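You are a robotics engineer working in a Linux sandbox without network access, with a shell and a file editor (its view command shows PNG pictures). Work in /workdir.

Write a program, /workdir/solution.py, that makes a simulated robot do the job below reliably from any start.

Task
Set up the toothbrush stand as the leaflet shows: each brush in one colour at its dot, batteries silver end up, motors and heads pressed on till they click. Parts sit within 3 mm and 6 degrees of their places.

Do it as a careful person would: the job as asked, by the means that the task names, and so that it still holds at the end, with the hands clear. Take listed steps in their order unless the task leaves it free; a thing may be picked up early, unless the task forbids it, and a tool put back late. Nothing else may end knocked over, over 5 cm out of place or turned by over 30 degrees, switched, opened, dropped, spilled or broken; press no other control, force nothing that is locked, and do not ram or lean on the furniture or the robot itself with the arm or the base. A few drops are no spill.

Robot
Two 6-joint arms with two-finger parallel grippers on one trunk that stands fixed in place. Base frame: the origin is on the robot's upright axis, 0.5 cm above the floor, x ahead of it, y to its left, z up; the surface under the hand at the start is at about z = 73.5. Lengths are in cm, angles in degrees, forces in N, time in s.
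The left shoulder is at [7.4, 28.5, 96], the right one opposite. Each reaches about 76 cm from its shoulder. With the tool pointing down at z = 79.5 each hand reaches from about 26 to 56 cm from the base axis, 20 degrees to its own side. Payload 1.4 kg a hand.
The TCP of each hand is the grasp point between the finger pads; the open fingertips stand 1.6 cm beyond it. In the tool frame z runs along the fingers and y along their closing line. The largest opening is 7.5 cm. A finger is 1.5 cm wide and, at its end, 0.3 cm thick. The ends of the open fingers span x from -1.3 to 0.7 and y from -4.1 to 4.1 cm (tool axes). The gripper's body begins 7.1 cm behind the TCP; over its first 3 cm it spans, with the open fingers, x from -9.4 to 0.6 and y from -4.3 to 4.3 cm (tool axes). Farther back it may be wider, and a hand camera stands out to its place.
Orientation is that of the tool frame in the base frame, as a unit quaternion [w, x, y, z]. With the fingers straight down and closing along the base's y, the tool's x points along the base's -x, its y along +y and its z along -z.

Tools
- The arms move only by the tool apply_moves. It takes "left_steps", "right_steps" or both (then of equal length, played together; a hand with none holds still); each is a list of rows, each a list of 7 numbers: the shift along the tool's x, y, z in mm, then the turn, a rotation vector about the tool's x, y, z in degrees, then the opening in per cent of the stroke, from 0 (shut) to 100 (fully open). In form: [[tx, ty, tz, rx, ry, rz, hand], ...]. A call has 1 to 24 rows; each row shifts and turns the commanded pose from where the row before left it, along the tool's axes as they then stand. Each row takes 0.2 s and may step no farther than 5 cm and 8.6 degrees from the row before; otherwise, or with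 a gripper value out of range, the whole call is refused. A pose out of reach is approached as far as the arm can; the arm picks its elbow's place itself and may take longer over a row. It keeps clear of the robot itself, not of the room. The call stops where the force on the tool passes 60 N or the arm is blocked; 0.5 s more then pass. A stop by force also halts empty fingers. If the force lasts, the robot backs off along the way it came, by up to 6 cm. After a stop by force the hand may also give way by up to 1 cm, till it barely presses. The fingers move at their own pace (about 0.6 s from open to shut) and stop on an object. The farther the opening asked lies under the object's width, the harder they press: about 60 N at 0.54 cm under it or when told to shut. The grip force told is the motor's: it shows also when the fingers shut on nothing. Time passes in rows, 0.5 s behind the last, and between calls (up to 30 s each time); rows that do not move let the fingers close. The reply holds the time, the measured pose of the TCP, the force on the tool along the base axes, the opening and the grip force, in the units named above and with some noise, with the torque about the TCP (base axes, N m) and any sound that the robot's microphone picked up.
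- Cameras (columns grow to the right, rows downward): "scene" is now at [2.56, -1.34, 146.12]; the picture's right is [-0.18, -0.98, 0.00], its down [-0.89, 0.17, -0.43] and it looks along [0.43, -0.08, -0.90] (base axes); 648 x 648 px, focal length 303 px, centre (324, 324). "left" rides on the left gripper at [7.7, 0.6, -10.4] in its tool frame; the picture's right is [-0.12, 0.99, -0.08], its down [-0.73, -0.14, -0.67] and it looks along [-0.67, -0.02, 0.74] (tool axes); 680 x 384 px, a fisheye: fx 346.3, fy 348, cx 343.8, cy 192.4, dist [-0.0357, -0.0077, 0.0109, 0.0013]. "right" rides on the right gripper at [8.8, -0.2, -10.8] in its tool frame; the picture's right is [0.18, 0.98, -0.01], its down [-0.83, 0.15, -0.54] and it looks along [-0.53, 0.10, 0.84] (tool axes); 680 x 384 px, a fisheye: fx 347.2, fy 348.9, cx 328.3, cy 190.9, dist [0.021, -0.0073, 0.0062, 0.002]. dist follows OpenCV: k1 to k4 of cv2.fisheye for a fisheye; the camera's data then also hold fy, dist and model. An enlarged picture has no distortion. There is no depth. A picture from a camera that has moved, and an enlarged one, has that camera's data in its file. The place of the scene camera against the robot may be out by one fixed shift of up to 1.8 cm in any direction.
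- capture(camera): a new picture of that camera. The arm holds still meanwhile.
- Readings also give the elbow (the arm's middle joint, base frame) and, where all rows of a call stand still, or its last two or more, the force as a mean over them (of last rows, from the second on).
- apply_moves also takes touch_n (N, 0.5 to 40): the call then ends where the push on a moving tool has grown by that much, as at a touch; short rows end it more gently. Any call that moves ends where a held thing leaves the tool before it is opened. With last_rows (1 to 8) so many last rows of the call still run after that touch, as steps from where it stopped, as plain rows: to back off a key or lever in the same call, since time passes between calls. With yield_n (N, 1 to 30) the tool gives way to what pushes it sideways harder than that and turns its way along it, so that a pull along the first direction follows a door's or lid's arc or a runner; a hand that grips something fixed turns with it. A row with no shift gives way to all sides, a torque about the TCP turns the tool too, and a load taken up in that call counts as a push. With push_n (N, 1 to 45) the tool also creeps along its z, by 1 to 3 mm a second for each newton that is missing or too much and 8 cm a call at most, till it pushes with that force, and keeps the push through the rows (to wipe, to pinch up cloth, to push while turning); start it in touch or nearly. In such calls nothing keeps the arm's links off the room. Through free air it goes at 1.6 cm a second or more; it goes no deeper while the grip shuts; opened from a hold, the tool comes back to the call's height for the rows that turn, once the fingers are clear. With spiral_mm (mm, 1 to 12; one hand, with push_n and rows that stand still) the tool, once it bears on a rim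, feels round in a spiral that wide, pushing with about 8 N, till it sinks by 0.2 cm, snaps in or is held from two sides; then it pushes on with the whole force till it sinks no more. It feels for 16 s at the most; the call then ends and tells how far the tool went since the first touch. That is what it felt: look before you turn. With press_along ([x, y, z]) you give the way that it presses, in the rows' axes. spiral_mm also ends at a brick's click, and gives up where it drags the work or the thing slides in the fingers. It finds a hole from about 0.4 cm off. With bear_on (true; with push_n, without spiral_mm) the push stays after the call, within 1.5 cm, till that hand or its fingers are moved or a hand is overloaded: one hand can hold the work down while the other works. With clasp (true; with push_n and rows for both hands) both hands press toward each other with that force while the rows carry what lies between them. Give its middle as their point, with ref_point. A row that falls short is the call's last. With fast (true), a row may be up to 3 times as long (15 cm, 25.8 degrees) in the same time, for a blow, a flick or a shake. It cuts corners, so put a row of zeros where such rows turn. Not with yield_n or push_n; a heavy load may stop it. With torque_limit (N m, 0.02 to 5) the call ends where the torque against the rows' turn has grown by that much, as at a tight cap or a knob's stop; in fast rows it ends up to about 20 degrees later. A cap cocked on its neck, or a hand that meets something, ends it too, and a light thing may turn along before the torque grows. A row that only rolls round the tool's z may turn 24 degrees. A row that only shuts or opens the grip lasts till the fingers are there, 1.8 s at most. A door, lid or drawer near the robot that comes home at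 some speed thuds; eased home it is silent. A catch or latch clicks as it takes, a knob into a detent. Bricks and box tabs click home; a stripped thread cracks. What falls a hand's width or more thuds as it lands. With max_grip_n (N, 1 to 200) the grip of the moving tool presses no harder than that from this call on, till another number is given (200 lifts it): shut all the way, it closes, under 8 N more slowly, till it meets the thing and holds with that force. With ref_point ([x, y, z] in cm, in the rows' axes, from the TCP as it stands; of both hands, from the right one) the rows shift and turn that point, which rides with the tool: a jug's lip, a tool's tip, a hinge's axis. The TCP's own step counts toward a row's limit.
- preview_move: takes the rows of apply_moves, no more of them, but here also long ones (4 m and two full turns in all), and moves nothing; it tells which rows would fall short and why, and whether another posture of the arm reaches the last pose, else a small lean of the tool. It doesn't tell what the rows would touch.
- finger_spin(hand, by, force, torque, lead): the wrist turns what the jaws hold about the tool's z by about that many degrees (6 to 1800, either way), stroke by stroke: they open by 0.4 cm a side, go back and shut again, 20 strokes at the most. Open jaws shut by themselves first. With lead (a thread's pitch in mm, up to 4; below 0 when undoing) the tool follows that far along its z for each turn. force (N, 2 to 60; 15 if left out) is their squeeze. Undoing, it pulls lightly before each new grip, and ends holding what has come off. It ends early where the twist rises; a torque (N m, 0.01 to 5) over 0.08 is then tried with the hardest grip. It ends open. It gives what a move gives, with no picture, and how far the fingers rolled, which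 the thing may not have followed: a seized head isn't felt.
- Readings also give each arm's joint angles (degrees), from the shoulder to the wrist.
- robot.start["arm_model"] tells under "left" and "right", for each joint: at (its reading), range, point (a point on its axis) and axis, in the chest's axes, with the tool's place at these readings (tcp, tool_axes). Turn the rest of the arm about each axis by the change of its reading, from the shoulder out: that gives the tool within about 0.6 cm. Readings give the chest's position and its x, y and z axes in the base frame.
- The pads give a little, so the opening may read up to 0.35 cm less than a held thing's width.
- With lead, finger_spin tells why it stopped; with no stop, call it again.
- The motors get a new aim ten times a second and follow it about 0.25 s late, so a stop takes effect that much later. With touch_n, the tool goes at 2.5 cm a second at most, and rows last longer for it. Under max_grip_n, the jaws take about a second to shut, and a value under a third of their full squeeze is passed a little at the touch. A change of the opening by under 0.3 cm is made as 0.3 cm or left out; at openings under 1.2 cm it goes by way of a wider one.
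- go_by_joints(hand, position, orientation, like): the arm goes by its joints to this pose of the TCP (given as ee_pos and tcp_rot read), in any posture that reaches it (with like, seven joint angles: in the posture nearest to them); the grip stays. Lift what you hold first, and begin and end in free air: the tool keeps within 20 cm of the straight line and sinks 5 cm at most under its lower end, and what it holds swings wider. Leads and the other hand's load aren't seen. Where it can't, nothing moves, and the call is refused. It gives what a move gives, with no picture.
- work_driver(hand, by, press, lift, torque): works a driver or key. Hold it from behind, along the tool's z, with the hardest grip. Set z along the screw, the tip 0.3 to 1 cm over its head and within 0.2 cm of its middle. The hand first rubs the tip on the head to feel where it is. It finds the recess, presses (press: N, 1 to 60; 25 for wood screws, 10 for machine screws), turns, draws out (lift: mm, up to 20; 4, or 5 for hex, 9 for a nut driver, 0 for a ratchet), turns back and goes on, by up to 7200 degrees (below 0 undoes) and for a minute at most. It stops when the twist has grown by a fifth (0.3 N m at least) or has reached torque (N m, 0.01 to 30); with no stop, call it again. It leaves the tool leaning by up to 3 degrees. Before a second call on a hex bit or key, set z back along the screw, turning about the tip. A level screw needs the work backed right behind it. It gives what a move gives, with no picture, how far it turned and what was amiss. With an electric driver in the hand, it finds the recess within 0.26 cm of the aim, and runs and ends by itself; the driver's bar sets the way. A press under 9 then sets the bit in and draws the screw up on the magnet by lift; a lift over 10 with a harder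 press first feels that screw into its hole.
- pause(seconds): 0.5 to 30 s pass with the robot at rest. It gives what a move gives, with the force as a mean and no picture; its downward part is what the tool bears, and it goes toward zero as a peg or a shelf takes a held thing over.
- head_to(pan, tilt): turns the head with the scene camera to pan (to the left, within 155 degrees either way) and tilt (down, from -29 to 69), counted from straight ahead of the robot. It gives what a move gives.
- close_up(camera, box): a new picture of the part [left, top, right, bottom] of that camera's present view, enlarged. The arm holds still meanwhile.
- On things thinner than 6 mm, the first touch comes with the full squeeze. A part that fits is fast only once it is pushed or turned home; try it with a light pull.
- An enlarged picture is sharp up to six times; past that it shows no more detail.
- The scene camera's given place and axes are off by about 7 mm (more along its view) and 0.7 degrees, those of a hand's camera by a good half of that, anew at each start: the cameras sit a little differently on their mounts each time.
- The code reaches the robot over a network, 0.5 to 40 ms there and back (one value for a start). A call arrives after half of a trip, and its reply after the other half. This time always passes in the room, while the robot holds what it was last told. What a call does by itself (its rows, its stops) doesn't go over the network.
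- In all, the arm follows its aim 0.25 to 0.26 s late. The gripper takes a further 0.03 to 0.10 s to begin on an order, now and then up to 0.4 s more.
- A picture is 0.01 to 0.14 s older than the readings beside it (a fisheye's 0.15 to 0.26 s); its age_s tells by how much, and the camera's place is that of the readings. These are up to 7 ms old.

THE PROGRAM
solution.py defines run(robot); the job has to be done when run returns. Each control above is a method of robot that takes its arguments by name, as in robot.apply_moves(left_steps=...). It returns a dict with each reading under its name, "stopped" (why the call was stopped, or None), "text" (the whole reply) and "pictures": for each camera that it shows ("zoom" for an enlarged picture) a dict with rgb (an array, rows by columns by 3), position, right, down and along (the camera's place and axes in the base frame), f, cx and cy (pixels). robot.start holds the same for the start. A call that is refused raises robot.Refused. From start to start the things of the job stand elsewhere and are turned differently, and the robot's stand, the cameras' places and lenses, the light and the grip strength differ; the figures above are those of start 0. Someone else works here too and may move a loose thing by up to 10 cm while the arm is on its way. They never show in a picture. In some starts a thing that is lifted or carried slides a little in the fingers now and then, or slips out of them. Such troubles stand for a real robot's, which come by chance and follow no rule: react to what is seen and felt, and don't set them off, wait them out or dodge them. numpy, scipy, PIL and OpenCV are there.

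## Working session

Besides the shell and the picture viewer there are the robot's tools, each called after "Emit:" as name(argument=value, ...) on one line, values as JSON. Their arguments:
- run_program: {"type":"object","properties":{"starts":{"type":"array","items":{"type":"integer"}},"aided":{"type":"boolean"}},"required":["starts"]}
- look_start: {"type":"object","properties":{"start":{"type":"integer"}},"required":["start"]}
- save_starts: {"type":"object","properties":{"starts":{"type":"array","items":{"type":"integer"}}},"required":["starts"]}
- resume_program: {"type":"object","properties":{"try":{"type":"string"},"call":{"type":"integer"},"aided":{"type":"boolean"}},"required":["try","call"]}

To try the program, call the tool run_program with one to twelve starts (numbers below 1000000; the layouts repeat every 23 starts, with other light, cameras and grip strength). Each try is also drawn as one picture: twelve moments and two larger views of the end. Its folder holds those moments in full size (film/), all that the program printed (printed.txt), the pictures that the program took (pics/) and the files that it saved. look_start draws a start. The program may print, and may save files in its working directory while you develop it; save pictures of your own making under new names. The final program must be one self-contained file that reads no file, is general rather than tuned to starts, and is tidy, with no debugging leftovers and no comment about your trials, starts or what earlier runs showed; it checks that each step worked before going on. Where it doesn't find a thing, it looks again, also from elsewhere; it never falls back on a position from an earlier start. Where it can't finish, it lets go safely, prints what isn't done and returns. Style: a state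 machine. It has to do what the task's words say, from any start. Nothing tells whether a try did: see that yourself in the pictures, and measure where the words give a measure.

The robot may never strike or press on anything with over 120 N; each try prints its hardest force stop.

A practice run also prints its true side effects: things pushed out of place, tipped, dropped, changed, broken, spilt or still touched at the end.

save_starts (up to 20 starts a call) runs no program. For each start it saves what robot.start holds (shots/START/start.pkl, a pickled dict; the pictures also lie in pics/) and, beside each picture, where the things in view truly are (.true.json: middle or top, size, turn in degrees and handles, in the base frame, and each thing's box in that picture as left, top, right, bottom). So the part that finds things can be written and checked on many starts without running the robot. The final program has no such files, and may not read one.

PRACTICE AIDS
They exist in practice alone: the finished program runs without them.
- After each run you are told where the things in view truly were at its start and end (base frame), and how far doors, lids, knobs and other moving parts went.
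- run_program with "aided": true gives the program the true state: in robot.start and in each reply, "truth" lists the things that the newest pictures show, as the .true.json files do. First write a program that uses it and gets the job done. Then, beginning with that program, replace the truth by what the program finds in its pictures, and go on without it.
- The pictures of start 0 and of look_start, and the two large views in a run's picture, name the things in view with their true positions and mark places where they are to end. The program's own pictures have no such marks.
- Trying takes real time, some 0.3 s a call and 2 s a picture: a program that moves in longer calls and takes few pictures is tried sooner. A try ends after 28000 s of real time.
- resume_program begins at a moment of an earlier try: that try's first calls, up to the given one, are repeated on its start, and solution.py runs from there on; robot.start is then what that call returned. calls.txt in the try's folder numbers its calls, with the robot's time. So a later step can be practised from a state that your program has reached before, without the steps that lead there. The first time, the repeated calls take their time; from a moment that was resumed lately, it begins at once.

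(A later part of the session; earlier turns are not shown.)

```bash
cd /workdir && wc -l src/*.py
```

```text
  200 src/a_base.py
  435 src/b_vision.py
  173 src/c_parts.py
  269 src/d_arm.py
  119 src/e_space.py
  129 src/f_see.py
  189 src/g_find.py
  182 src/h_plan.py
   84 src/k_job.py
   67 src/z_dbg.py
 1847 total
```

```bash
cd /workdir && cat src/a_base.py src/c_parts.py
```

```text
import copy
import itertools
import math
from dataclasses import dataclass
from enum import Enum, auto

import cv2
import numpy as np
from scipy.linalg import block_diag
from scipy.sparse.csgraph import dijkstra
from scipy.spatial import ConvexHull
from scipy.spatial.transform import Rotation

UP = np.array([0.0, 0.0, 1.0])
DEG = math.pi / 180


# ---------------------------------------------------------------- geometry

def unit(v):
    v = np.asarray(v, float)
    return v / np.maximum(np.linalg.norm(v, axis=-1, keepdims=True), 1e-12)


def norm(v):
    return float(np.linalg.norm(v))


def wrap(a):
    return (a + math.pi) % (2 * math.pi) - math.pi


def angle_between(a, b):
    return math.acos(float(np.clip(unit(a) @ unit(b), -1, 1)))


def rot(v):
    return cv2.Rodrigues(np.asarray(v, float))[0]


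def rotvec(R):
    return Rotation.from_matrix(R).as_rotvec()


def turn_onto(a, b):
    """The smallest rotation that takes direction a to direction b."""
    c = np.cross(unit(a), unit(b))
    if norm(c) < 1e-9:
        c = np.cross(a, [0.6, 0.8, 0.0])
    return rot(unit(c) * angle_between(a, b))


def about(axis, angle):
    """Rotations about the x (0), y (1) or z (2) axis, one for each angle."""
    angle = np.asarray(angle, float)
    i, j = (axis + 1) % 3, (axis + 2) % 3
    R = np.zeros(angle.shape + (3, 3))
    R[..., axis, axis] = 1
    R[..., i, i] = R[..., j, j] = np.cos(angle)
    R[..., j, i], R[..., i, j] = np.sin(angle), -np.sin(angle)
    return R


def frame(R=None, p=(0, 0, 0)):
    R, p = np.eye(3) if R is None else R, np.asarray(p, float)
    T = np.zeros(np.broadcast_shapes(R.shape[:-2], p.shape[:-1]) + (4, 4))
    T[..., :3, :3], T[..., :3, 3], T[..., 3, 3] = R, p, 1
    return T


def inv(T):
    R = np.swapaxes(T[..., :3, :3], -1, -2)
    return frame(R, -(R @ T[..., :3, 3:])[..., 0])


def apply(T, P):
    return np.asarray(P, float) @ T[:3, :3].T + T[:3, 3]


def apply_each(T, P):
    """Points (m, 3) carried by each of the poses (n, 4, 4)."""
    return P @ np.swapaxes(T[:, :3, :3], 1, 2) + T[:, None, :3, 3]


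def shifted(T, d):
    return frame(T[..., :3, :3], T[..., :3, 3] + d)


def nudged(T, x):
    """T shifted by x[:3] and turned about its own origin by x[3:], in the outer axes."""
    return frame(rot(x[3:]) @ T[:3, :3], T[:3, 3] + x[:3])


def difference(A, B):
    """The x with nudged(B, x) == A."""
    return np.r_[A[:3, 3] - B[:3, 3], rotvec(A[:3, :3] @ B[:3, :3].T)]


def between(A, B, t):
    return nudged(A, t * difference(B, A))


def heading(a):
    return np.array([math.cos(a), math.sin(a), 0.0])


def bearing(v):
    return math.atan2(v[1], v[0])


def leaning(course, lean):
    """The tool's axes with its camera facing along course and its fingers leaning that way from straight down."""
    return about(2, course) @ about(1, math.pi - np.asarray(lean))


# -------------------------------------------------------------- kinematics

class Kinematics:
    """Closed-form model of one arm: yaw, three pitches, wrist yaw and roll."""

    def __init__(self, model, chest):
        pts = np.array(model["point"]) + chest
        at = np.radians(model["at"])
        axes = np.array(model["tool_axes"])
        tcp = np.array(model["tcp"]) + chest
        self.base = np.array([pts[0, 0], pts[0, 1], pts[1, 2]])
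        self.offset = norm(pts[1] - self.base)
        self.upper = norm(pts[3] - pts[1])
        self.fore = norm(pts[4] - pts[3])
        self.bend = at[3] - angle_between(pts[3] - pts[1], pts[4] - pts[3])
        yaw_axis = unit(model["axis"][5])
        wrist = pts[5] + yaw_axis * ((pts[6] - pts[5]) @ yaw_axis)
        self.link = norm(wrist - pts[4])
        self.tool = axes @ (tcp - wrist)
        span = np.radians(np.array(model["range"])[[0, 1, 3, 4, 5, 6]])
        if model["axis"][0][2] < 0:
            span[0] = -span[0, ::-1]
        span[2, 0] = self.bend
        span[4] -= math.pi / 2
        self.low, self.high = span.T

    def chain(self, q):
        """Shoulder, elbow, wrist pitch and wrist centre, for joints of shape (..., 6)."""
        q = np.asarray(q, float)
        out = np.stack([np.cos(q[..., 0]), np.sin(q[..., 0]), 0 * q[..., 0]], -1)

        def way(a):
            return np.sin(a)[..., None] * out + np.cos(a)[..., None] * UP

        shoulder = self.base + self.offset * out
        elbow = shoulder + self.upper * way(q[..., 1])
        pitch = elbow + self.fore * way(q[..., 1] + q[..., 2] - self.bend)
        wrist = pitch + self.link * way(q[..., 1] + q[..., 2] + q[..., 3])
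        return shoulder, elbow, pitch, wrist

    def forward(self, q):
        q = np.asarray(q, float)
        R = about(2, q[..., 0]) @ about(1, q[..., 1:4].sum(-1)) @ about(0, q[..., 4]) @ about(2, q[..., 5])
        return frame(R, self.chain(q)[3] + R @ self.tool)

    def axes(self, q):
        """A point on each joint's axis and its direction."""
        shoulder, elbow, pitch, wrist = self.chain(q)
        R = about(2, q[0]) @ about(1, q[1:4].sum())
        side = R[:, 1]
        roll = (R @ about(0, q[4]))[:, 2]
        return (np.array([self.base, shoulder, elbow, pitch, wrist, wrist]),
                np.array([UP, side, side, side, R[:, 0], roll]))

    def jacobian(self, q, point=None):
        at, way = self.axes(q)
        point = self.forward(q)[:3, 3] if point is None else point
        return np.vstack([np.cross(way, point - at).T, way.T])

    def inverse(self, T):
        """Joints for poses of shape (..., 4, 4) and their least distance to a joint's end."""
        R = T[..., :3, :3]
        w = T[..., :3, 3] - R @ self.tool - self.base
        q0 = np.arctan2(w[..., 1], w[..., 0])
        c, s = np.cos(q0)[..., None], np.sin(q0)[..., None]
        radial = c * R[..., 0, :] + s * R[..., 1, :]
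        side = c * R[..., 1, :] - s * R[..., 0, :]
        q4 = -np.arcsin(np.clip(side[..., 2], -1, 1))
        q5 = np.arctan2(side[..., 0], side[..., 1])
        total = np.arctan2(radial[..., 2], R[..., 2, 2]) % (2 * math.pi)
        r = np.hypot(w[..., 0], w[..., 1]) - self.offset - self.link * np.sin(total)
        z = w[..., 2] - self.link * np.cos(total)
        cosine = (r * r + z * z - self.upper ** 2 - self.fore ** 2) / (2 * self.upper * self.fore)
        fold = np.arccos(np.clip(cosine, -1, 1))
        q1 = np.arctan2(r, z) - np.arctan2(self.fore * np.sin(fold), self.upper + self.fore * np.cos(fold))
        q2 = fold + self.bend
        q = np.stack([q0, q1, q2, total - q1 - q2, q4, q5], -1)
        room = np.minimum(q - self.low, self.high - q)
        room[..., 2] = np.where(cosine > 1, 1 - cosine, np.minimum(0.4 * fold, room[..., 2]))
        return q, room.min(-1)


def read_pose(reply, side):
    w, x, y, z = reply[side + "_tcp_rot"]
    return frame(Rotation.from_quat([x, y, z, w]).as_matrix(), reply[side + "_ee_pos"])


# ------------------------------------------------------------------- parts

COLOURS = ("blue", "red", "green")
SOCKET_X = (-4.8, 1.0, 6.8)
BEAKER_X, TUBE_X, ROW_Y, DOT_Y, PLATE_TOP = -11.62, 12.3, 0.22, -3.32, 1.6
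RINGS = [(x, 1.44, 2.0, 4.22) for x in SOCKET_X] + [(BEAKER_X, 2.55, 3.13, 2.78), (TUBE_X, 1.6, 2.1, 3.0)]
HOLDER_TOP = 0.8
TABLE = 73.5    # about where the table is; the stand tells it exactly


def corners(length, width, height):
    return np.array(list(itertools.product((-length / 2, length / 2), (-width / 2, width / 2), (0, height))))


def stand_shapes(colours):
    rings = [Lathe([(outer, PLATE_TOP, "white"), (outer, top, "white"), (inner, top, "white"),
                    (inner, PLATE_TOP, "white")], frame(p=[x, ROW_Y, 0])) for x, inner, outer, top in RINGS]
    dots = [Lathe([(0.8, 0, c), (0, 0, c)], frame(p=[x, DOT_Y, PLATE_TOP + 0.08])) for x, c in zip(SOCKET_X, colours)]
    top = [(sx * (14.74 + d), sy * (4.52 + d), PLATE_TOP - h) for sx in (-1, 1) for sy in (-1, 1)
           for d, h in ((0.02, 0.001), (0.15, 0.04), (0.25, 0.13))]
    return rings + dots + [Hull(top, "white")]


class Stand(Body):
    """The stand: x runs from the beaker's ring to the tube's, and the dots lie toward -y."""

    def __init__(self, colours, pose, scale):
        super().__init__(stand_shapes(colours), pose, scale)
        self.colours = colours


def handle_shapes(c):
    return [Lathe([(0, 0, c), (1.25, 0, c), (1.35, 0.15, c), (1.35, 6.2, c), (1.07, 6.2, c), (1.07, 7.05, c),
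                   (1.0, 7.2, c), (0.85, 7.2, c), (0.82, 3.2, c), (0, 3.2, c)])]


def battery_shapes(c):
    return [Lathe([(0, 0, c), (0.71, 0, c), (0.71, 3.6, "silver"), (0.71, 4.9, "silver"), (0.265, 4.9, "steel"),
                   (0.265, 5.05, "steel"), (0, 5.05, "steel")])]


def motor_shapes(c):
    return [Lathe([(0, 2.2, c), (1.15, 2.2, c), (1.22, 0, c), (1.35, 0, c), (1.355, 2.62, "white"), (1.355, 3.39, c),
                   (1.27, 4.3, c), (0.9, 5.6, c), (0.24, 5.6, "steel"), (0.24, 7.08, "steel"), (0.16, 7.2, "steel"),
                   (0, 7.2, "steel")])]


def head_shapes(c):
    return [Lathe([(0, 0, c), (0.72, 0, c), (0.71, 1.8, c), (0.355, 3.4, c), (0.32, 5.15, c)]),
            Lathe([(0, -0.3, "white"), (0.655, -0.3, "white"), (0.655, 0.3, "white"), (0.585, 0.3, "white"),
                   (0.585, 0.99, "white"), (0, 0.99, "white")], frame(about(0, 90 * DEG), [0, 0, 5.7]))]


def tube_shapes(c):
    return [Hull(np.vstack([oval(1.6, 1.6, 3.25, 24), oval(1.66, 1.6, 3.8, 24), oval(2.33, 0.12, 11.6, 24)]), c),
            Lathe([(0, 0, "white"), (1.52, 0, "white"), (1.52, 2.09, c), (1.61, 2.09, c), (1.61, 2.73, "white"),
                   (1.61, 3.25, c), (1.5, 3.35, c)])]


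def beaker_shapes(c):
    return [Lathe([(0, 0, c), (2.3, 0, c), (2.845, 8.5, c), (2.78, 8.6, c), (2.5, 8.6, c), (2.0, 0.4, c), (0, 0.4, c)])]


@dataclass(eq=False)
class Kind:
    """One sort of part, at the size that goes with a 30 cm stand; heights count from its foot."""
    name: str
    shapes: object
    tiers: tuple        # (from, to, radius) of the cylinders that enclose it
    patch: float        # the height of the middle of its own colour
    grips: tuple        # where it may be held: (height, width, cost, bearings of the hand or None for any)
    squeeze: float
    seat: float         # the height of its foot over the stand's underside, once it is home
    entry: float        # how far it travels from the mouth of its place until it is home
    period: int = 0     # the turn after which it looks the same again, or 0 if it is round
    drop: float = 0.0   # how far short of home the fingers have to let it go
    clicks: bool = False

    @property
    def length(self):
        return self.tiers[-1][1]

    @property
    def radius(self):
        return self.tiers[0][2]


HANDLE = Kind("handle", handle_shapes, ((0, 6.2, 1.35), (6.2, 7.2, 1.07)), 3.5,
              ((5.0, 2.7, 0, None),), 30, 1.6, 2.6)
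BATTERY = Kind("battery", battery_shapes, ((0, 5.05, 0.71),), 1.8,
               ((4.2, 1.42, 0, None),), 25, 4.8, 4.0, drop=1.5)
MOTOR = Kind("motor", motor_shapes, ((0, 4.6, 1.35), (4.6, 5.6, 1.15), (5.6, 7.2, 0.3)), 2.7,
             ((2.6, 2.7, 0, None),), 60, 7.8, 1.0, clicks=True)
HEAD = Kind("head", head_shapes, ((0, 2.6, 0.72), (2.6, 5.0, 0.5), (5.0, 6.36, 0.85)), 2.0,
            ((5.7, 1.31, 0, (0, 180)), (5.7, 1.31, 0.5, (90, 270))), 60, 13.4, 1.6, period=360, clicks=True)
TUBE = Kind("tube", tube_shapes, ((0, 2.1, 1.5), (2.1, 7.0, 1.95), (7.0, 11.6, 2.3)), 6.8,
            ((10.0, 1.3, 0, (0, 180)), (7.5, 4.2, 2.5, (90, 270))), 25, 1.6, 1.4, period=180)
BEAKER = Kind("beaker", beaker_shapes, ((0, 4.3, 2.55), (4.3, 8.6, 2.85)), 4.5,
              ((7.6, 5.69, 0, None),), 25, 1.6, 1.2)
STEPS = ((HANDLE,), (BATTERY,), (MOTOR,), (HEAD,), (TUBE, BEAKER))
KINDS_OF = {**{c: (HANDLE, MOTOR, HEAD) for c in COLOURS}, "black": (BATTERY,), "teal": (TUBE,), "yellow": (BEAKER,)}


class Part(Body):
    """A part of the set. Its state is "missing", "loose", "held", "placed" (at its place) or "home"."""

    def __init__(self, kind, colour, pose=None, scale=1.0):
        super().__init__(kind.shapes(colour), pose, scale)
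        self.kind, self.colour, self.state = kind, colour, "missing"
        self.socket = None
        self.tries = 0

    def __str__(self):
        return self.kind.name if self.colour not in COLOURS else f"{self.colour} {self.kind.name}"

    @property
    def axis(self):
        return self.pose[:3, 2]

    @property
    def middle(self):
        return self.point(self.kind.length / 2 * UP)

    @property
    def upright(self):
        return self.axis[2] > 0.9

    def skin(self):
        """Points all over the part, in its own axes."""
        return self.scale * np.vstack([oval(r, r, h, 6 if r < 1 else 10) for low, high, r in self.kind.tiers
                                       for h in np.linspace(low, high, 2 + int((high - low) / 3))])


def finger_shapes(opening):
    tip = [(0.53, 0, 1.6), (0.53, 0.28, 1.6), (-0.7, 0, 1.6), (-0.7, 0.28, 1.6)]
    kink = [(0.5, 0, -0.92), (0.5, 0.73, -0.92), (-2.45, -0.03, -0.92), (-2.45, 0.44, -0.92)]
    root = [(0.65, 0.3, -5.4), (0.65, 2.43, -5.4), (-6.5, 0.53, -3.6), (-6.5, 1.2, -3.6), (-6.5, 0.3, -5.4)]
    return [Hull([(x, side * (opening / 2 + t), z) for x, t, z in piece], "robot")
            for side in (1, -1) for piece in (tip + kink, kink + root)]


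def palm_shapes(opening):
    half = opening / 2 + 3.6
    outline = ((1.2, -5.0), (1.2, -10), (-9.5, -10), (-9.5, -3.3))
    return [Hull([(x, y, z) for x, z in outline for y in (-half, half)], "robot")]


def rod(a, b, r):
    length = norm(b - a)
    return Lathe([(0, -r, "robot"), (r, -r, "robot"), (r, length + r, "robot"), (0, length + r, "robot")],
                 frame(turn_onto(UP, b - a), a))


SHELF = frame(p=[4.5, 0, 84.5]), (23.5, 88, 5)    # the plate that carries the arms: its underside and size
TRUNK = [Body([Hull(corners(*SHELF[1]), "robot")], SHELF[0]), Body([rod(89 * UP, 135 * UP, 3.5)], np.eye(4))]


def hand_balls(opening):
    """Balls (x, y, z, radius) in the tool's axes that fill the fingers, the gripper and its camera."""
    balls = []
    for z, back, front_t, back_t, count in ((1.45, -0.75, 0.3, 0.3, 3), (0.6, -1.4, 0.46, 0.36, 3),
                                            (-0.3, -2.0, 0.62, 0.42, 4), (-1.3, -3.0, 0.9, 0.6, 5),
                                            (-2.4, -4.7, 1.3, 0.9, 5), (-3.7, -6.5, 1.8, 1.3, 5),
                                            (-5.7, -9.4, 2.5, 3.3, 6)):
        for s in np.linspace(0, 1, count):
            r = (front_t + s * (back_t - front_t)) / 2
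            x = (0.58 - front_t / 2) * (1 - s) + (back + back_t / 2) * s
            balls += [(x, side * (opening / 2 + r), z, r) for side in (1, -1)]
    balls += [(x, y, -8.6, 1.9) for x in (-0.9, -4.4, -7.9) for y in (-3.2, 0, 3.2)]
    balls += [(-4.4, 0, -12, 3.3), (-4.4, 0, -16.6, 3.5), (1, 0, -13, 1.2), (3.5, 0, -13, 1.2), (6, 0, -13, 1.2)]
    return np.array(balls)
```

```bash
cd /workdir && cat src/d_arm.py src/e_space.py
```

```text
# -------------------------------------------------------------------- arms

FULL_OPENING = 7.5
STIFFNESS = np.array([80, 80, 80, 12, 10, 10]) * 100.0    # N cm per radian
FRICTION = np.array([0.55, 1.0, 0.7, 0.6, 0.75, 0.65]) * DEG
# The errors of an arm, six to a row: joint offsets, sag, play, the tool's seat, the arm's footing.
ERROR_MEAN = np.ravel([[0, 0.28, -0.18, 0.5, 0, 0], [0.03, 0.08, 0.27, 0.56, 0.09, 0.07],
                       [-0.18, -0.06, -0.02, -0.06, -0.09, -0.06], [0.1, 0, 0, 0, 0, 0], [0, 0, 0, 0, -1, 0]])
ERROR_SIZE = np.ravel([[0.4, 0.3, 0.45, 2.2, 2.0, 2.5], [0.03, 0.1, 0.15, 0.3, 0.07, 0.06],
                       [0.03] * 6, [0.06, 0.06, 0.08, 0.2, 0.2, 0.2], [0.45, 0.35, 0.2, 0.35, 0.35, 0.05]])


class Trouble(Exception):
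    """A step didn't go as it should."""


class Stopped(Trouble):
    """The robot ended a move early."""


class Arm:
    """One arm with its gripper and camera. Poses are true ones unless they are called read or aimed."""

    def __init__(self, robot, side):
        self.robot, self.side, self.reply = robot, side, robot.start
        self.outward = 1 if side == "left" else -1
        self.kin = Kinematics(robot.start["arm_model"][side], np.array(robot.start["chest position"]))
        self.ends = self.kin.low.copy(), self.kin.high.copy()
        self.reading = self.aim = read_pose(robot.start, side)
        self.lens = robot.start["pictures"][side]
        self.mount = inv(self.reading) @ camera_pose(self.lens)
        self.mount_fix = np.eye(4)
        self.set_errors(ERROR_MEAN)
        self.lag = np.array([-FRICTION, FRICTION])
        self.gap = FULL_OPENING
        self.held = self.hold = self.other = None
        self.heard = ""

    # The motors' readings against the truth.

    def error_terms(self, q, strain):
        """What each joint error adds to each joint, for read joints (..., 6) and the motors' pull on them."""
        shoulder, elbow, pitch, wrist = self.kin.chain(q)
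        hand = (self.kin.forward(q) @ [-4.4, 0, -9, 1])[..., :3]
        plane = about(2, q[..., 0]) @ about(1, q[..., 1:4].sum(-1))
        masses = [((shoulder + elbow) / 2, 1.3), ((elbow + pitch) / 2, 1.0), ((pitch + 3 * wrist) / 4, 0.85), (hand, 0.7)]
        terms = np.zeros(q.shape + (18,))
        terms[..., :6] = np.eye(6)
        for i, at in enumerate((shoulder, elbow, pitch, wrist)):
            moment = sum(0.098 * m * np.cross(UP, p - at) for p, m in masses[i:])
            terms[..., i + 1, 6 + i] = (moment * plane[..., 0 if i == 3 else 1]).sum(-1)
        terms[..., 3, 10], terms[..., 4, 11] = np.tanh(terms[..., 3, 8] / 0.08), np.tanh(terms[..., 4, 9] / 0.08)
        terms[..., 12:] = np.eye(6) * np.tanh(strain / (0.3 * DEG))
        return terms * DEG

    def model(self, q, strain):
        return self.footing @ self.kin.forward(q + self.error_terms(q, strain) @ self.errors[:18]) @ self.seat

    def joints_for(self, T, strain=0.0):
        """The joints that are read when the tool truly is at T."""
        true = q = self.kin.inverse(inv(self.footing) @ T @ inv(self.seat @ self.local))[0]
        for _ in range(3):
            q = true - self.error_terms(q, strain) @ self.errors[:18]
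        return q

    def set_errors(self, errors):
        self.errors, self.local = errors, np.eye(4)
        self.seat = frame(rot(errors[21:24] * DEG), errors[18:21])
        self.footing = frame(rot(errors[27:] * DEG), self.kin.base + errors[24:27]) @ frame(p=-self.kin.base)
        offset = self.error_terms(self.joints, 0.0) @ errors[:18]
        self.kin.low, self.kin.high = self.ends[0] + np.maximum(offset, 0), self.ends[1] + np.minimum(offset, 0)

    @property
    def joints(self):
        return self.kin.inverse(self.reading)[0]

    @property
    def strain(self):
        return self.kin.inverse(self.aim)[0] - self.joints

    @property
    def pose(self):
        return self.model(self.joints, self.strain) @ self.local

    @property
    def posture(self):
        return self.kin.inverse(self.pose)[0]

    @property
    def opening(self):
        return self.reply[self.side + "_opening"]

    @property
    def force(self):
        return np.array(self.reply.get(self.side + "_mean force", self.reply[self.side + "_wrist_force"]))

    # Moves.

    def note(self, reply):
        self.reply, self.reading = reply, read_pose(reply, self.side)
        self.heard += reply["text"]
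        if reply["stopped"]:
            self.aim = self.reading
        if self.held:
            self.held.pose = self.pose @ self.hold
        if reply["stopped"]:
            raise Stopped(reply["stopped"])

    def play(self, aims, still=2, **options):
        """Aims the motors at each set of joints in turn, a row apiece, and then rests for some rows."""
        rows, aim, hand = [], self.aim, 100 * self.gap / FULL_OPENING
        for q in aims:
            goal = self.kin.forward(np.clip(q, self.ends[0] + [0, 0, 2 * DEG, 0, 0, 0], self.ends[1]))
            d = difference(goal, aim)
            for left in range(max(1, math.ceil(max(norm(d[:3]) / 4.9, norm(d[3:]) / (8.5 * DEG)))), 0, -1):
                step = inv(aim) @ between(aim, goal, 1 / left)
                rows.append([*(step[:3, 3] * 10), *(rotvec(step[:3, :3]) / DEG), hand])
                aim = aim @ step
            aim = goal
        rows += [[0, 0, 0, 0, 0, 0, hand]] * still
        self.aim = aim
        for i in range(0, len(rows), 24):
            steps = {self.side + "_steps": np.array(rows[i:i + 24], float).tolist()}
            self.note(self.robot.apply_moves(**steps, **options))

    def lead(self, way):
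        """How far the aim has to run ahead of joints that turn this way, to overcome their friction."""
        return np.where(way > 0, self.lag[1], self.lag[0])

    def learn_lag(self, travel):
        """Takes the lag of the joints that have just come far enough to show it."""
        for j in np.flatnonzero(np.abs(travel) > 1.2 * DEG):
            lag = self.lag[int(travel[j] > 0)]
            lag[j] += 0.5 * np.clip(self.strain[j] - lag[j], -DEG, DEG)

    def follow(self, postures, pace=1.0, still=2, **options):
        """Goes through true postures, easing in and out, with the aim running ahead of the friction."""
        bends = np.vstack([self.joints, self.joints_for(self.kin.forward(np.array(postures)))])
        path = np.vstack([np.linspace(a, b, 8) for a, b in zip(bends, bends[1:])])
        T = self.kin.forward(path)
        shift = np.linalg.norm(np.diff(T[:, :3, 3], axis=0), axis=1)
        turn = np.linalg.norm(np.diff(T[:, :3, :3], axis=0), axis=(1, 2)) / math.sqrt(2)
        effort = np.r_[0, np.cumsum(np.maximum(shift / 3.5, turn / (7 * DEG)) / pace + 1e-9)]
        count = math.ceil(effort[-1] + 2.4)
        speed = np.minimum(np.minimum(np.arange(1, count + 1) / 2.5, np.arange(count, 0, -1) / 4.5), 1)
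        ticks = np.r_[0, np.cumsum(speed)] / speed.sum() * effort[-1]
        q = np.stack([np.interp(ticks, effort, path[:, j]) for j in range(6)], 1)
        aims, ahead, run = [], self.strain, np.zeros(6)
        for before, after in zip(q, q[1:]):
            step = after - before
            run = np.where(step * run < 0, step, run + step)
            ahead = np.where(np.abs(run) > 0.08 * DEG, self.lead(run), ahead)
            aims.append(after + ahead)
        self.play(aims, still, **options)
        if still > 1:
            self.learn_lag(run)

    def line(self, T, pace=1.0, still=2, **options):
        start = self.pose
        count = math.ceil(norm(T[:3, 3] - start[:3, 3]) / 1.5 + 1e-6)
        poses = np.array([between(start, T, (i + 1) / count) for i in range(count)])
        self.follow(self.kin.inverse(poses)[0], pace, still, **options)

    def sinking(self, q):
        """The way that each joint is to come in by: that of a descent, and yaw against wrist yaw."""
        way = np.sign(np.linalg.lstsq(self.kin.jacobian(q), np.r_[-UP, 0, 0, 0], rcond=None)[0])
        way[[0, 4, 5]] = 1
        return way

    def settle(self, T, point, within, tries=5):
        """Brings the tool to T, judged at a point that rides with it. Sticking joints can't make small steps,
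        so each try backs off and comes in with a run-up. Returns how far off the point is sideways."""
        way = self.sinking(self.joints)
        goal, spot = self.joints_for(T, way), apply(inv(T), point)
        for _ in range(tries):
            aim = goal + self.lead(way)
            back = goal - way * np.array([1.3, 2.2, 1.6, 1.6, 1.8, 1.6]) * DEG + self.lead(-way)
            self.play([aim + s * (back - aim) for s in (1, 1, 0.5, 0.3, 0.15, 0)], 3)
            self.lag[(way > 0).astype(int), range(6)] += 0.75 * np.clip(goal - self.joints, -DEG, DEG)
            miss = apply(self.pose, spot) - point
            log('settle', self.side, miss, (self.joints - goal) / DEG)  #DBG
            if norm(miss[:2]) < within and abs(miss[2]) < 0.1 + within:
                break
        return norm(miss[:2])

    def grip(self, gap, squeeze=None):
        """Opens or shuts the fingers to a gap in cm."""
        self.gap = float(np.clip(gap, 0, FULL_OPENING))
        self.play([], 2, **({} if squeeze is None else {"max_grip_n": squeeze}))

    def anchor(self):
        """Gives the robot the aim outright, so that the rows from here on start from a known pose."""
        x, y, z, w = Rotation.from_matrix(self.aim[:3, :3]).as_quat().tolist()
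        try:
            self.note(self.robot.go_by_joints(hand=self.side, position=self.aim[:3, 3].tolist(),
                                              orientation=[w, x, y, z]))
        except self.robot.Refused:
            log('anchor refused')  #DBG
            self.play([])

    # Pictures.

    def look(self, point=None, size=14.0):
        """The camera's whole view, or an enlarged one that spans size (cm) around a point."""
        if point is None:
            picture = self.robot.capture(camera=self.side)["pictures"][self.side]
            self.reading = camera_pose(picture) @ inv(self.mount)
        else:
            whole = View(self.lens, self.pose @ self.mount_fix @ self.mount)
            half = int(np.clip(size / 2 / whole.pixel_size(point), 56, whole.size.min() / 2))
            u, v = np.clip(whole.project(point), half, whole.size - half).astype(int).tolist()
            box = [u - half, v - half, u + half, v + half]
            picture = self.robot.close_up(camera=self.side, box=box)["pictures"]["zoom"]
        return HandView(picture, self)

    def body(self, pose=None):
        """The arm as a camera sees it."""
        pose = self.pose if pose is None else pose
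        q = self.kin.inverse(pose)[0]
        shoulder, elbow, pitch, wrist = self.kin.chain(q)
        ends = [(self.kin.base - 5 * UP, shoulder, 6), (shoulder, elbow, 5), (elbow, pitch, 5),
                (pitch, apply(pose, [-4.4, 0, -12]), 4), (wrist, self.yaw_motor(q), 4.2)]
        links = [rod(apply(inv(pose), a), apply(inv(pose), b), r) for a, b, r in ends]
        return Body(finger_shapes(self.opening) + palm_shapes(self.opening) + links, pose)

    def yaw_motor(self, q):
        return self.kin.chain(q)[3] - 6.0 * (about(2, q[..., 0]) @ about(1, q[..., 1:4].sum(-1)))[..., 0]

    def balls(self, q, opening, load=None):
        """Centres (n, m, 3) and radii (m) of balls that fill the arm in true postures q, with a load's points."""
        hand = np.vstack([hand_balls(opening), np.r_[self.mount[:3, 3] + [0.5, 0, -0.9], 2.1]])
        if load is not None:
            hand = np.vstack([hand, np.c_[load, np.zeros(len(load))]])
        shoulder, elbow, pitch, _ = self.kin.chain(q)
        links = [self.yaw_motor(q), (shoulder + 2 * elbow) / 3] + [elbow + s * (pitch - elbow) for s in np.linspace(0, 1, 5)]
        centres = np.concatenate([apply_each(self.kin.forward(q), hand[:, :3]), np.stack(links, 1)], 1)
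        return centres, np.r_[hand[:, 3], np.full(len(links), 4.3)]


class HandView(View):
    """A picture from a hand, with the state of the arm that took it."""

    def __init__(self, picture, arm):
        self.arm, self.joints, self.strain, self.own = arm, arm.joints, arm.strain, arm.body()
        self.mount = inv(arm.reading) @ camera_pose(picture)
        super().__init__(picture, arm.pose @ self.in_tool)
        self.robot = [*TRUNK, arm.other.body()]

    @property
    def in_tool(self):
        return self.arm.mount_fix @ self.mount

    @property
    def tool(self):
        return self.pose @ inv(self.in_tool)

    @property
    def screens(self):
        self.own.pose = self.tool
        return [self.own, *self.robot]

    def remodel(self):
        self.pose = self.arm.model(self.joints, self.strain) @ self.in_tool

    def adopt(self):
        """Lets the arm take this view's fitted pose as its own."""
        self.arm.local = inv(self.arm.model(self.joints, self.strain)) @ self.tool


# -------------------------------------------------------------- free space

FAR = 3.5    # clearances over this aren't told apart


class Space:
    """What an arm has to keep clear of: a floor, and boxes and cylinders."""

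    def __init__(self, floor, other=None):
        self.floor, self.solids, self.sides = floor, [], (-50, 50)
        self.box(*SHELF)
        self.cylinder(frame(p=[0, 0, 60]), 4, 80)
        for y in (-30, 30):
            self.cylinder(frame(p=[6, y, 89]), 6, 10)
        if other:
            self.arm(other, other.posture)

    def box(self, foot, size):
        self.add(foot, np.array(size) / 2, False)

    def cylinder(self, foot, radius, height):
        self.add(foot, np.array([radius, radius, height / 2]), True)

    def add(self, foot, half, rounded):
        middle = foot @ frame(p=half * UP)
        self.solids.append((middle, half, rounded, np.abs(middle[:3, :3]) @ half + FAR))

    def part(self, part):
        for low, high, r in part.scale * np.array(part.kind.tiers):
            self.cylinder(part.pose @ frame(p=low * UP), r, high - low)

    def arm(self, arm, q):
        T = arm.kin.forward(q)
        shoulder, elbow, pitch, wrist = arm.kin.chain(q)
        self.box(T @ frame(p=[-4.4, 0, -11]), (12, arm.opening + 9, 14))
        self.box(T @ frame(p=[2, 0, -16]), (20, 8, 8))
        for a, b in ((shoulder, elbow), (elbow, pitch), (pitch, wrist), (wrist, arm.yaw_motor(q))):
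            self.cylinder(frame(turn_onto(UP, b - a), a - 4 * unit(b - a)), 5.5, norm(b - a) + 8)

    def distances(self, P, r):
        """How far balls, with centres P and radii r, are from the solids."""
        x, y, z = np.ascontiguousarray(P.T)
        least = np.full(len(P), FAR)
        for middle, half, rounded, reach in self.solids:
            c = middle[:3, 3]
            i = np.flatnonzero(np.abs(y - c[1]) < reach[1] + r)
            i = i[(np.abs(x[i] - c[0]) < reach[0] + r[i]) & (np.abs(z[i] - c[2]) < reach[2] + r[i])]
            if len(i):
                d = np.abs((P[i] - c) @ middle[:3, :3])
                d = np.c_[np.hypot(d[:, 0], d[:, 1]), d[:, 2]] - half[1:] if rounded else d - half
                away = np.linalg.norm(np.maximum(d, 0), axis=1) + np.minimum(d.max(1), 0)
                least[i] = np.minimum(least[i], away - r[i])
        return least

    def clearances(self, arm, q, opening, load=None):
        """For each posture, the arm's least distance from the solids and from the floor, and how far it
        sticks out past the sides of the space that is known to be free of walls."""
        centres, radii = arm.balls(q, opening, load)
        least = self.distances(centres.reshape(-1, 3), np.tile(radii, len(q))).reshape(len(q), -1).min(1)
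        shoulder, elbow = arm.kin.chain(q)[:2]
        camera, upper = (arm.kin.forward(q) @ arm.mount)[:, :3, 3] - shoulder, unit(elbow - shoulder)
        own = np.linalg.norm(camera - np.maximum((camera * upper).sum(1), 0)[:, None] * upper, axis=1) - 7
        beyond = (np.maximum(self.sides[0] - centres[..., 1], centres[..., 1] - self.sides[1]) + radii).max(1)
        return np.minimum(least, own), (centres[..., 2] - radii).min(1) - self.floor, beyond

    def clearance(self, arm, q, opening, load=None):
        return np.minimum(*self.clearances(arm, q, opening, load)[:2])

    def route(self, arm, goal, start=None):
        """Postures that take the arm and its load to the goal: straight up, across, and straight down."""
        start = arm.posture if start is None else start
        load = apply(arm.hold, arm.held.skin()) if arm.held else None
        opening = arm.opening if arm.held else max(arm.gap, arm.opening)
        kin, chance = arm.kin, np.random.default_rng(1)

        def clear(q):
            return self.clearance(arm, q, opening, load)

        def nearest(T):
            q = kin.inverse(T)[0]
            return np.clip(q, kin.low + np.array([2, 2, 14, 2, 2, 2]) * DEG, kin.high - 2 * DEG)

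        def column(q):
            qs = np.vstack([q, nearest(shifted(kin.forward(q), np.arange(1, 17)[:, None] * 1.5 * UP))])
            room = clear(np.vstack([qs, (qs[1:] + qs[:-1]) / 2]))
            good = np.minimum(room[1:len(qs)], room[len(qs):]) >= min(room[0] - 0.12, 0.5)
            return qs[:1 + int(np.cumprod(good).sum())]

        ends = [column(start), column(goal)]
        first, count = len(ends[0]), len(ends[0]) + len(ends[1])
        for need, extra in ((2.0, 0), (2.0, 40), (1.0, 80), (0.4, 120)):
            mix = chance.uniform(-0.3, 1.3, (extra + 1, 1)).clip(0, 1)
            spread = chance.uniform([-14, -14, 0], [10, 14, 24], (extra + 1, 3)) * chance.uniform(0.2, 1, (extra + 1, 1))
            vias = nearest(shifted(kin.forward(start + mix * (goal - start)), spread))
            vias[::5, 1:5] = np.radians([-5, 90, 65, 0])
            nodes = np.vstack([*ends, vias])
            spots = np.c_[kin.forward(nodes)[:, :3, 3], nodes * [10, 10, 10, 10, 10, 8]]
            cost = np.linalg.norm(spots[:, None] - spots, axis=2) + 1e-6
            known = np.abs(np.arange(len(nodes))[:, None] - np.arange(len(nodes))) == 1
            known[count:], known[:, count:], known[first - 1, first], known[first, first - 1] = False, False, False, False
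            free = clear(nodes) >= need
            graph = np.where(known, cost, (cost + 2) * (free[:, None] & free))
            for _ in range(150):
                before = dijkstra(graph, indices=0, return_predecessors=True)[1]
                if before[first] < 0:
                    break
                path = [first]
                while path[0]:
                    path.insert(0, before[path[0]])
                for a, b in zip(path, path[1:]):
                    if not known[a, b] and clear(np.linspace(nodes[a], nodes[b], 3 + int(cost[a, b]))).min() < need - 0.05:
                        graph[a, b] = graph[b, a] = 0
                        break
                    known[a, b] = True
                else:
                    return nodes[path[1:]]
        return None
```

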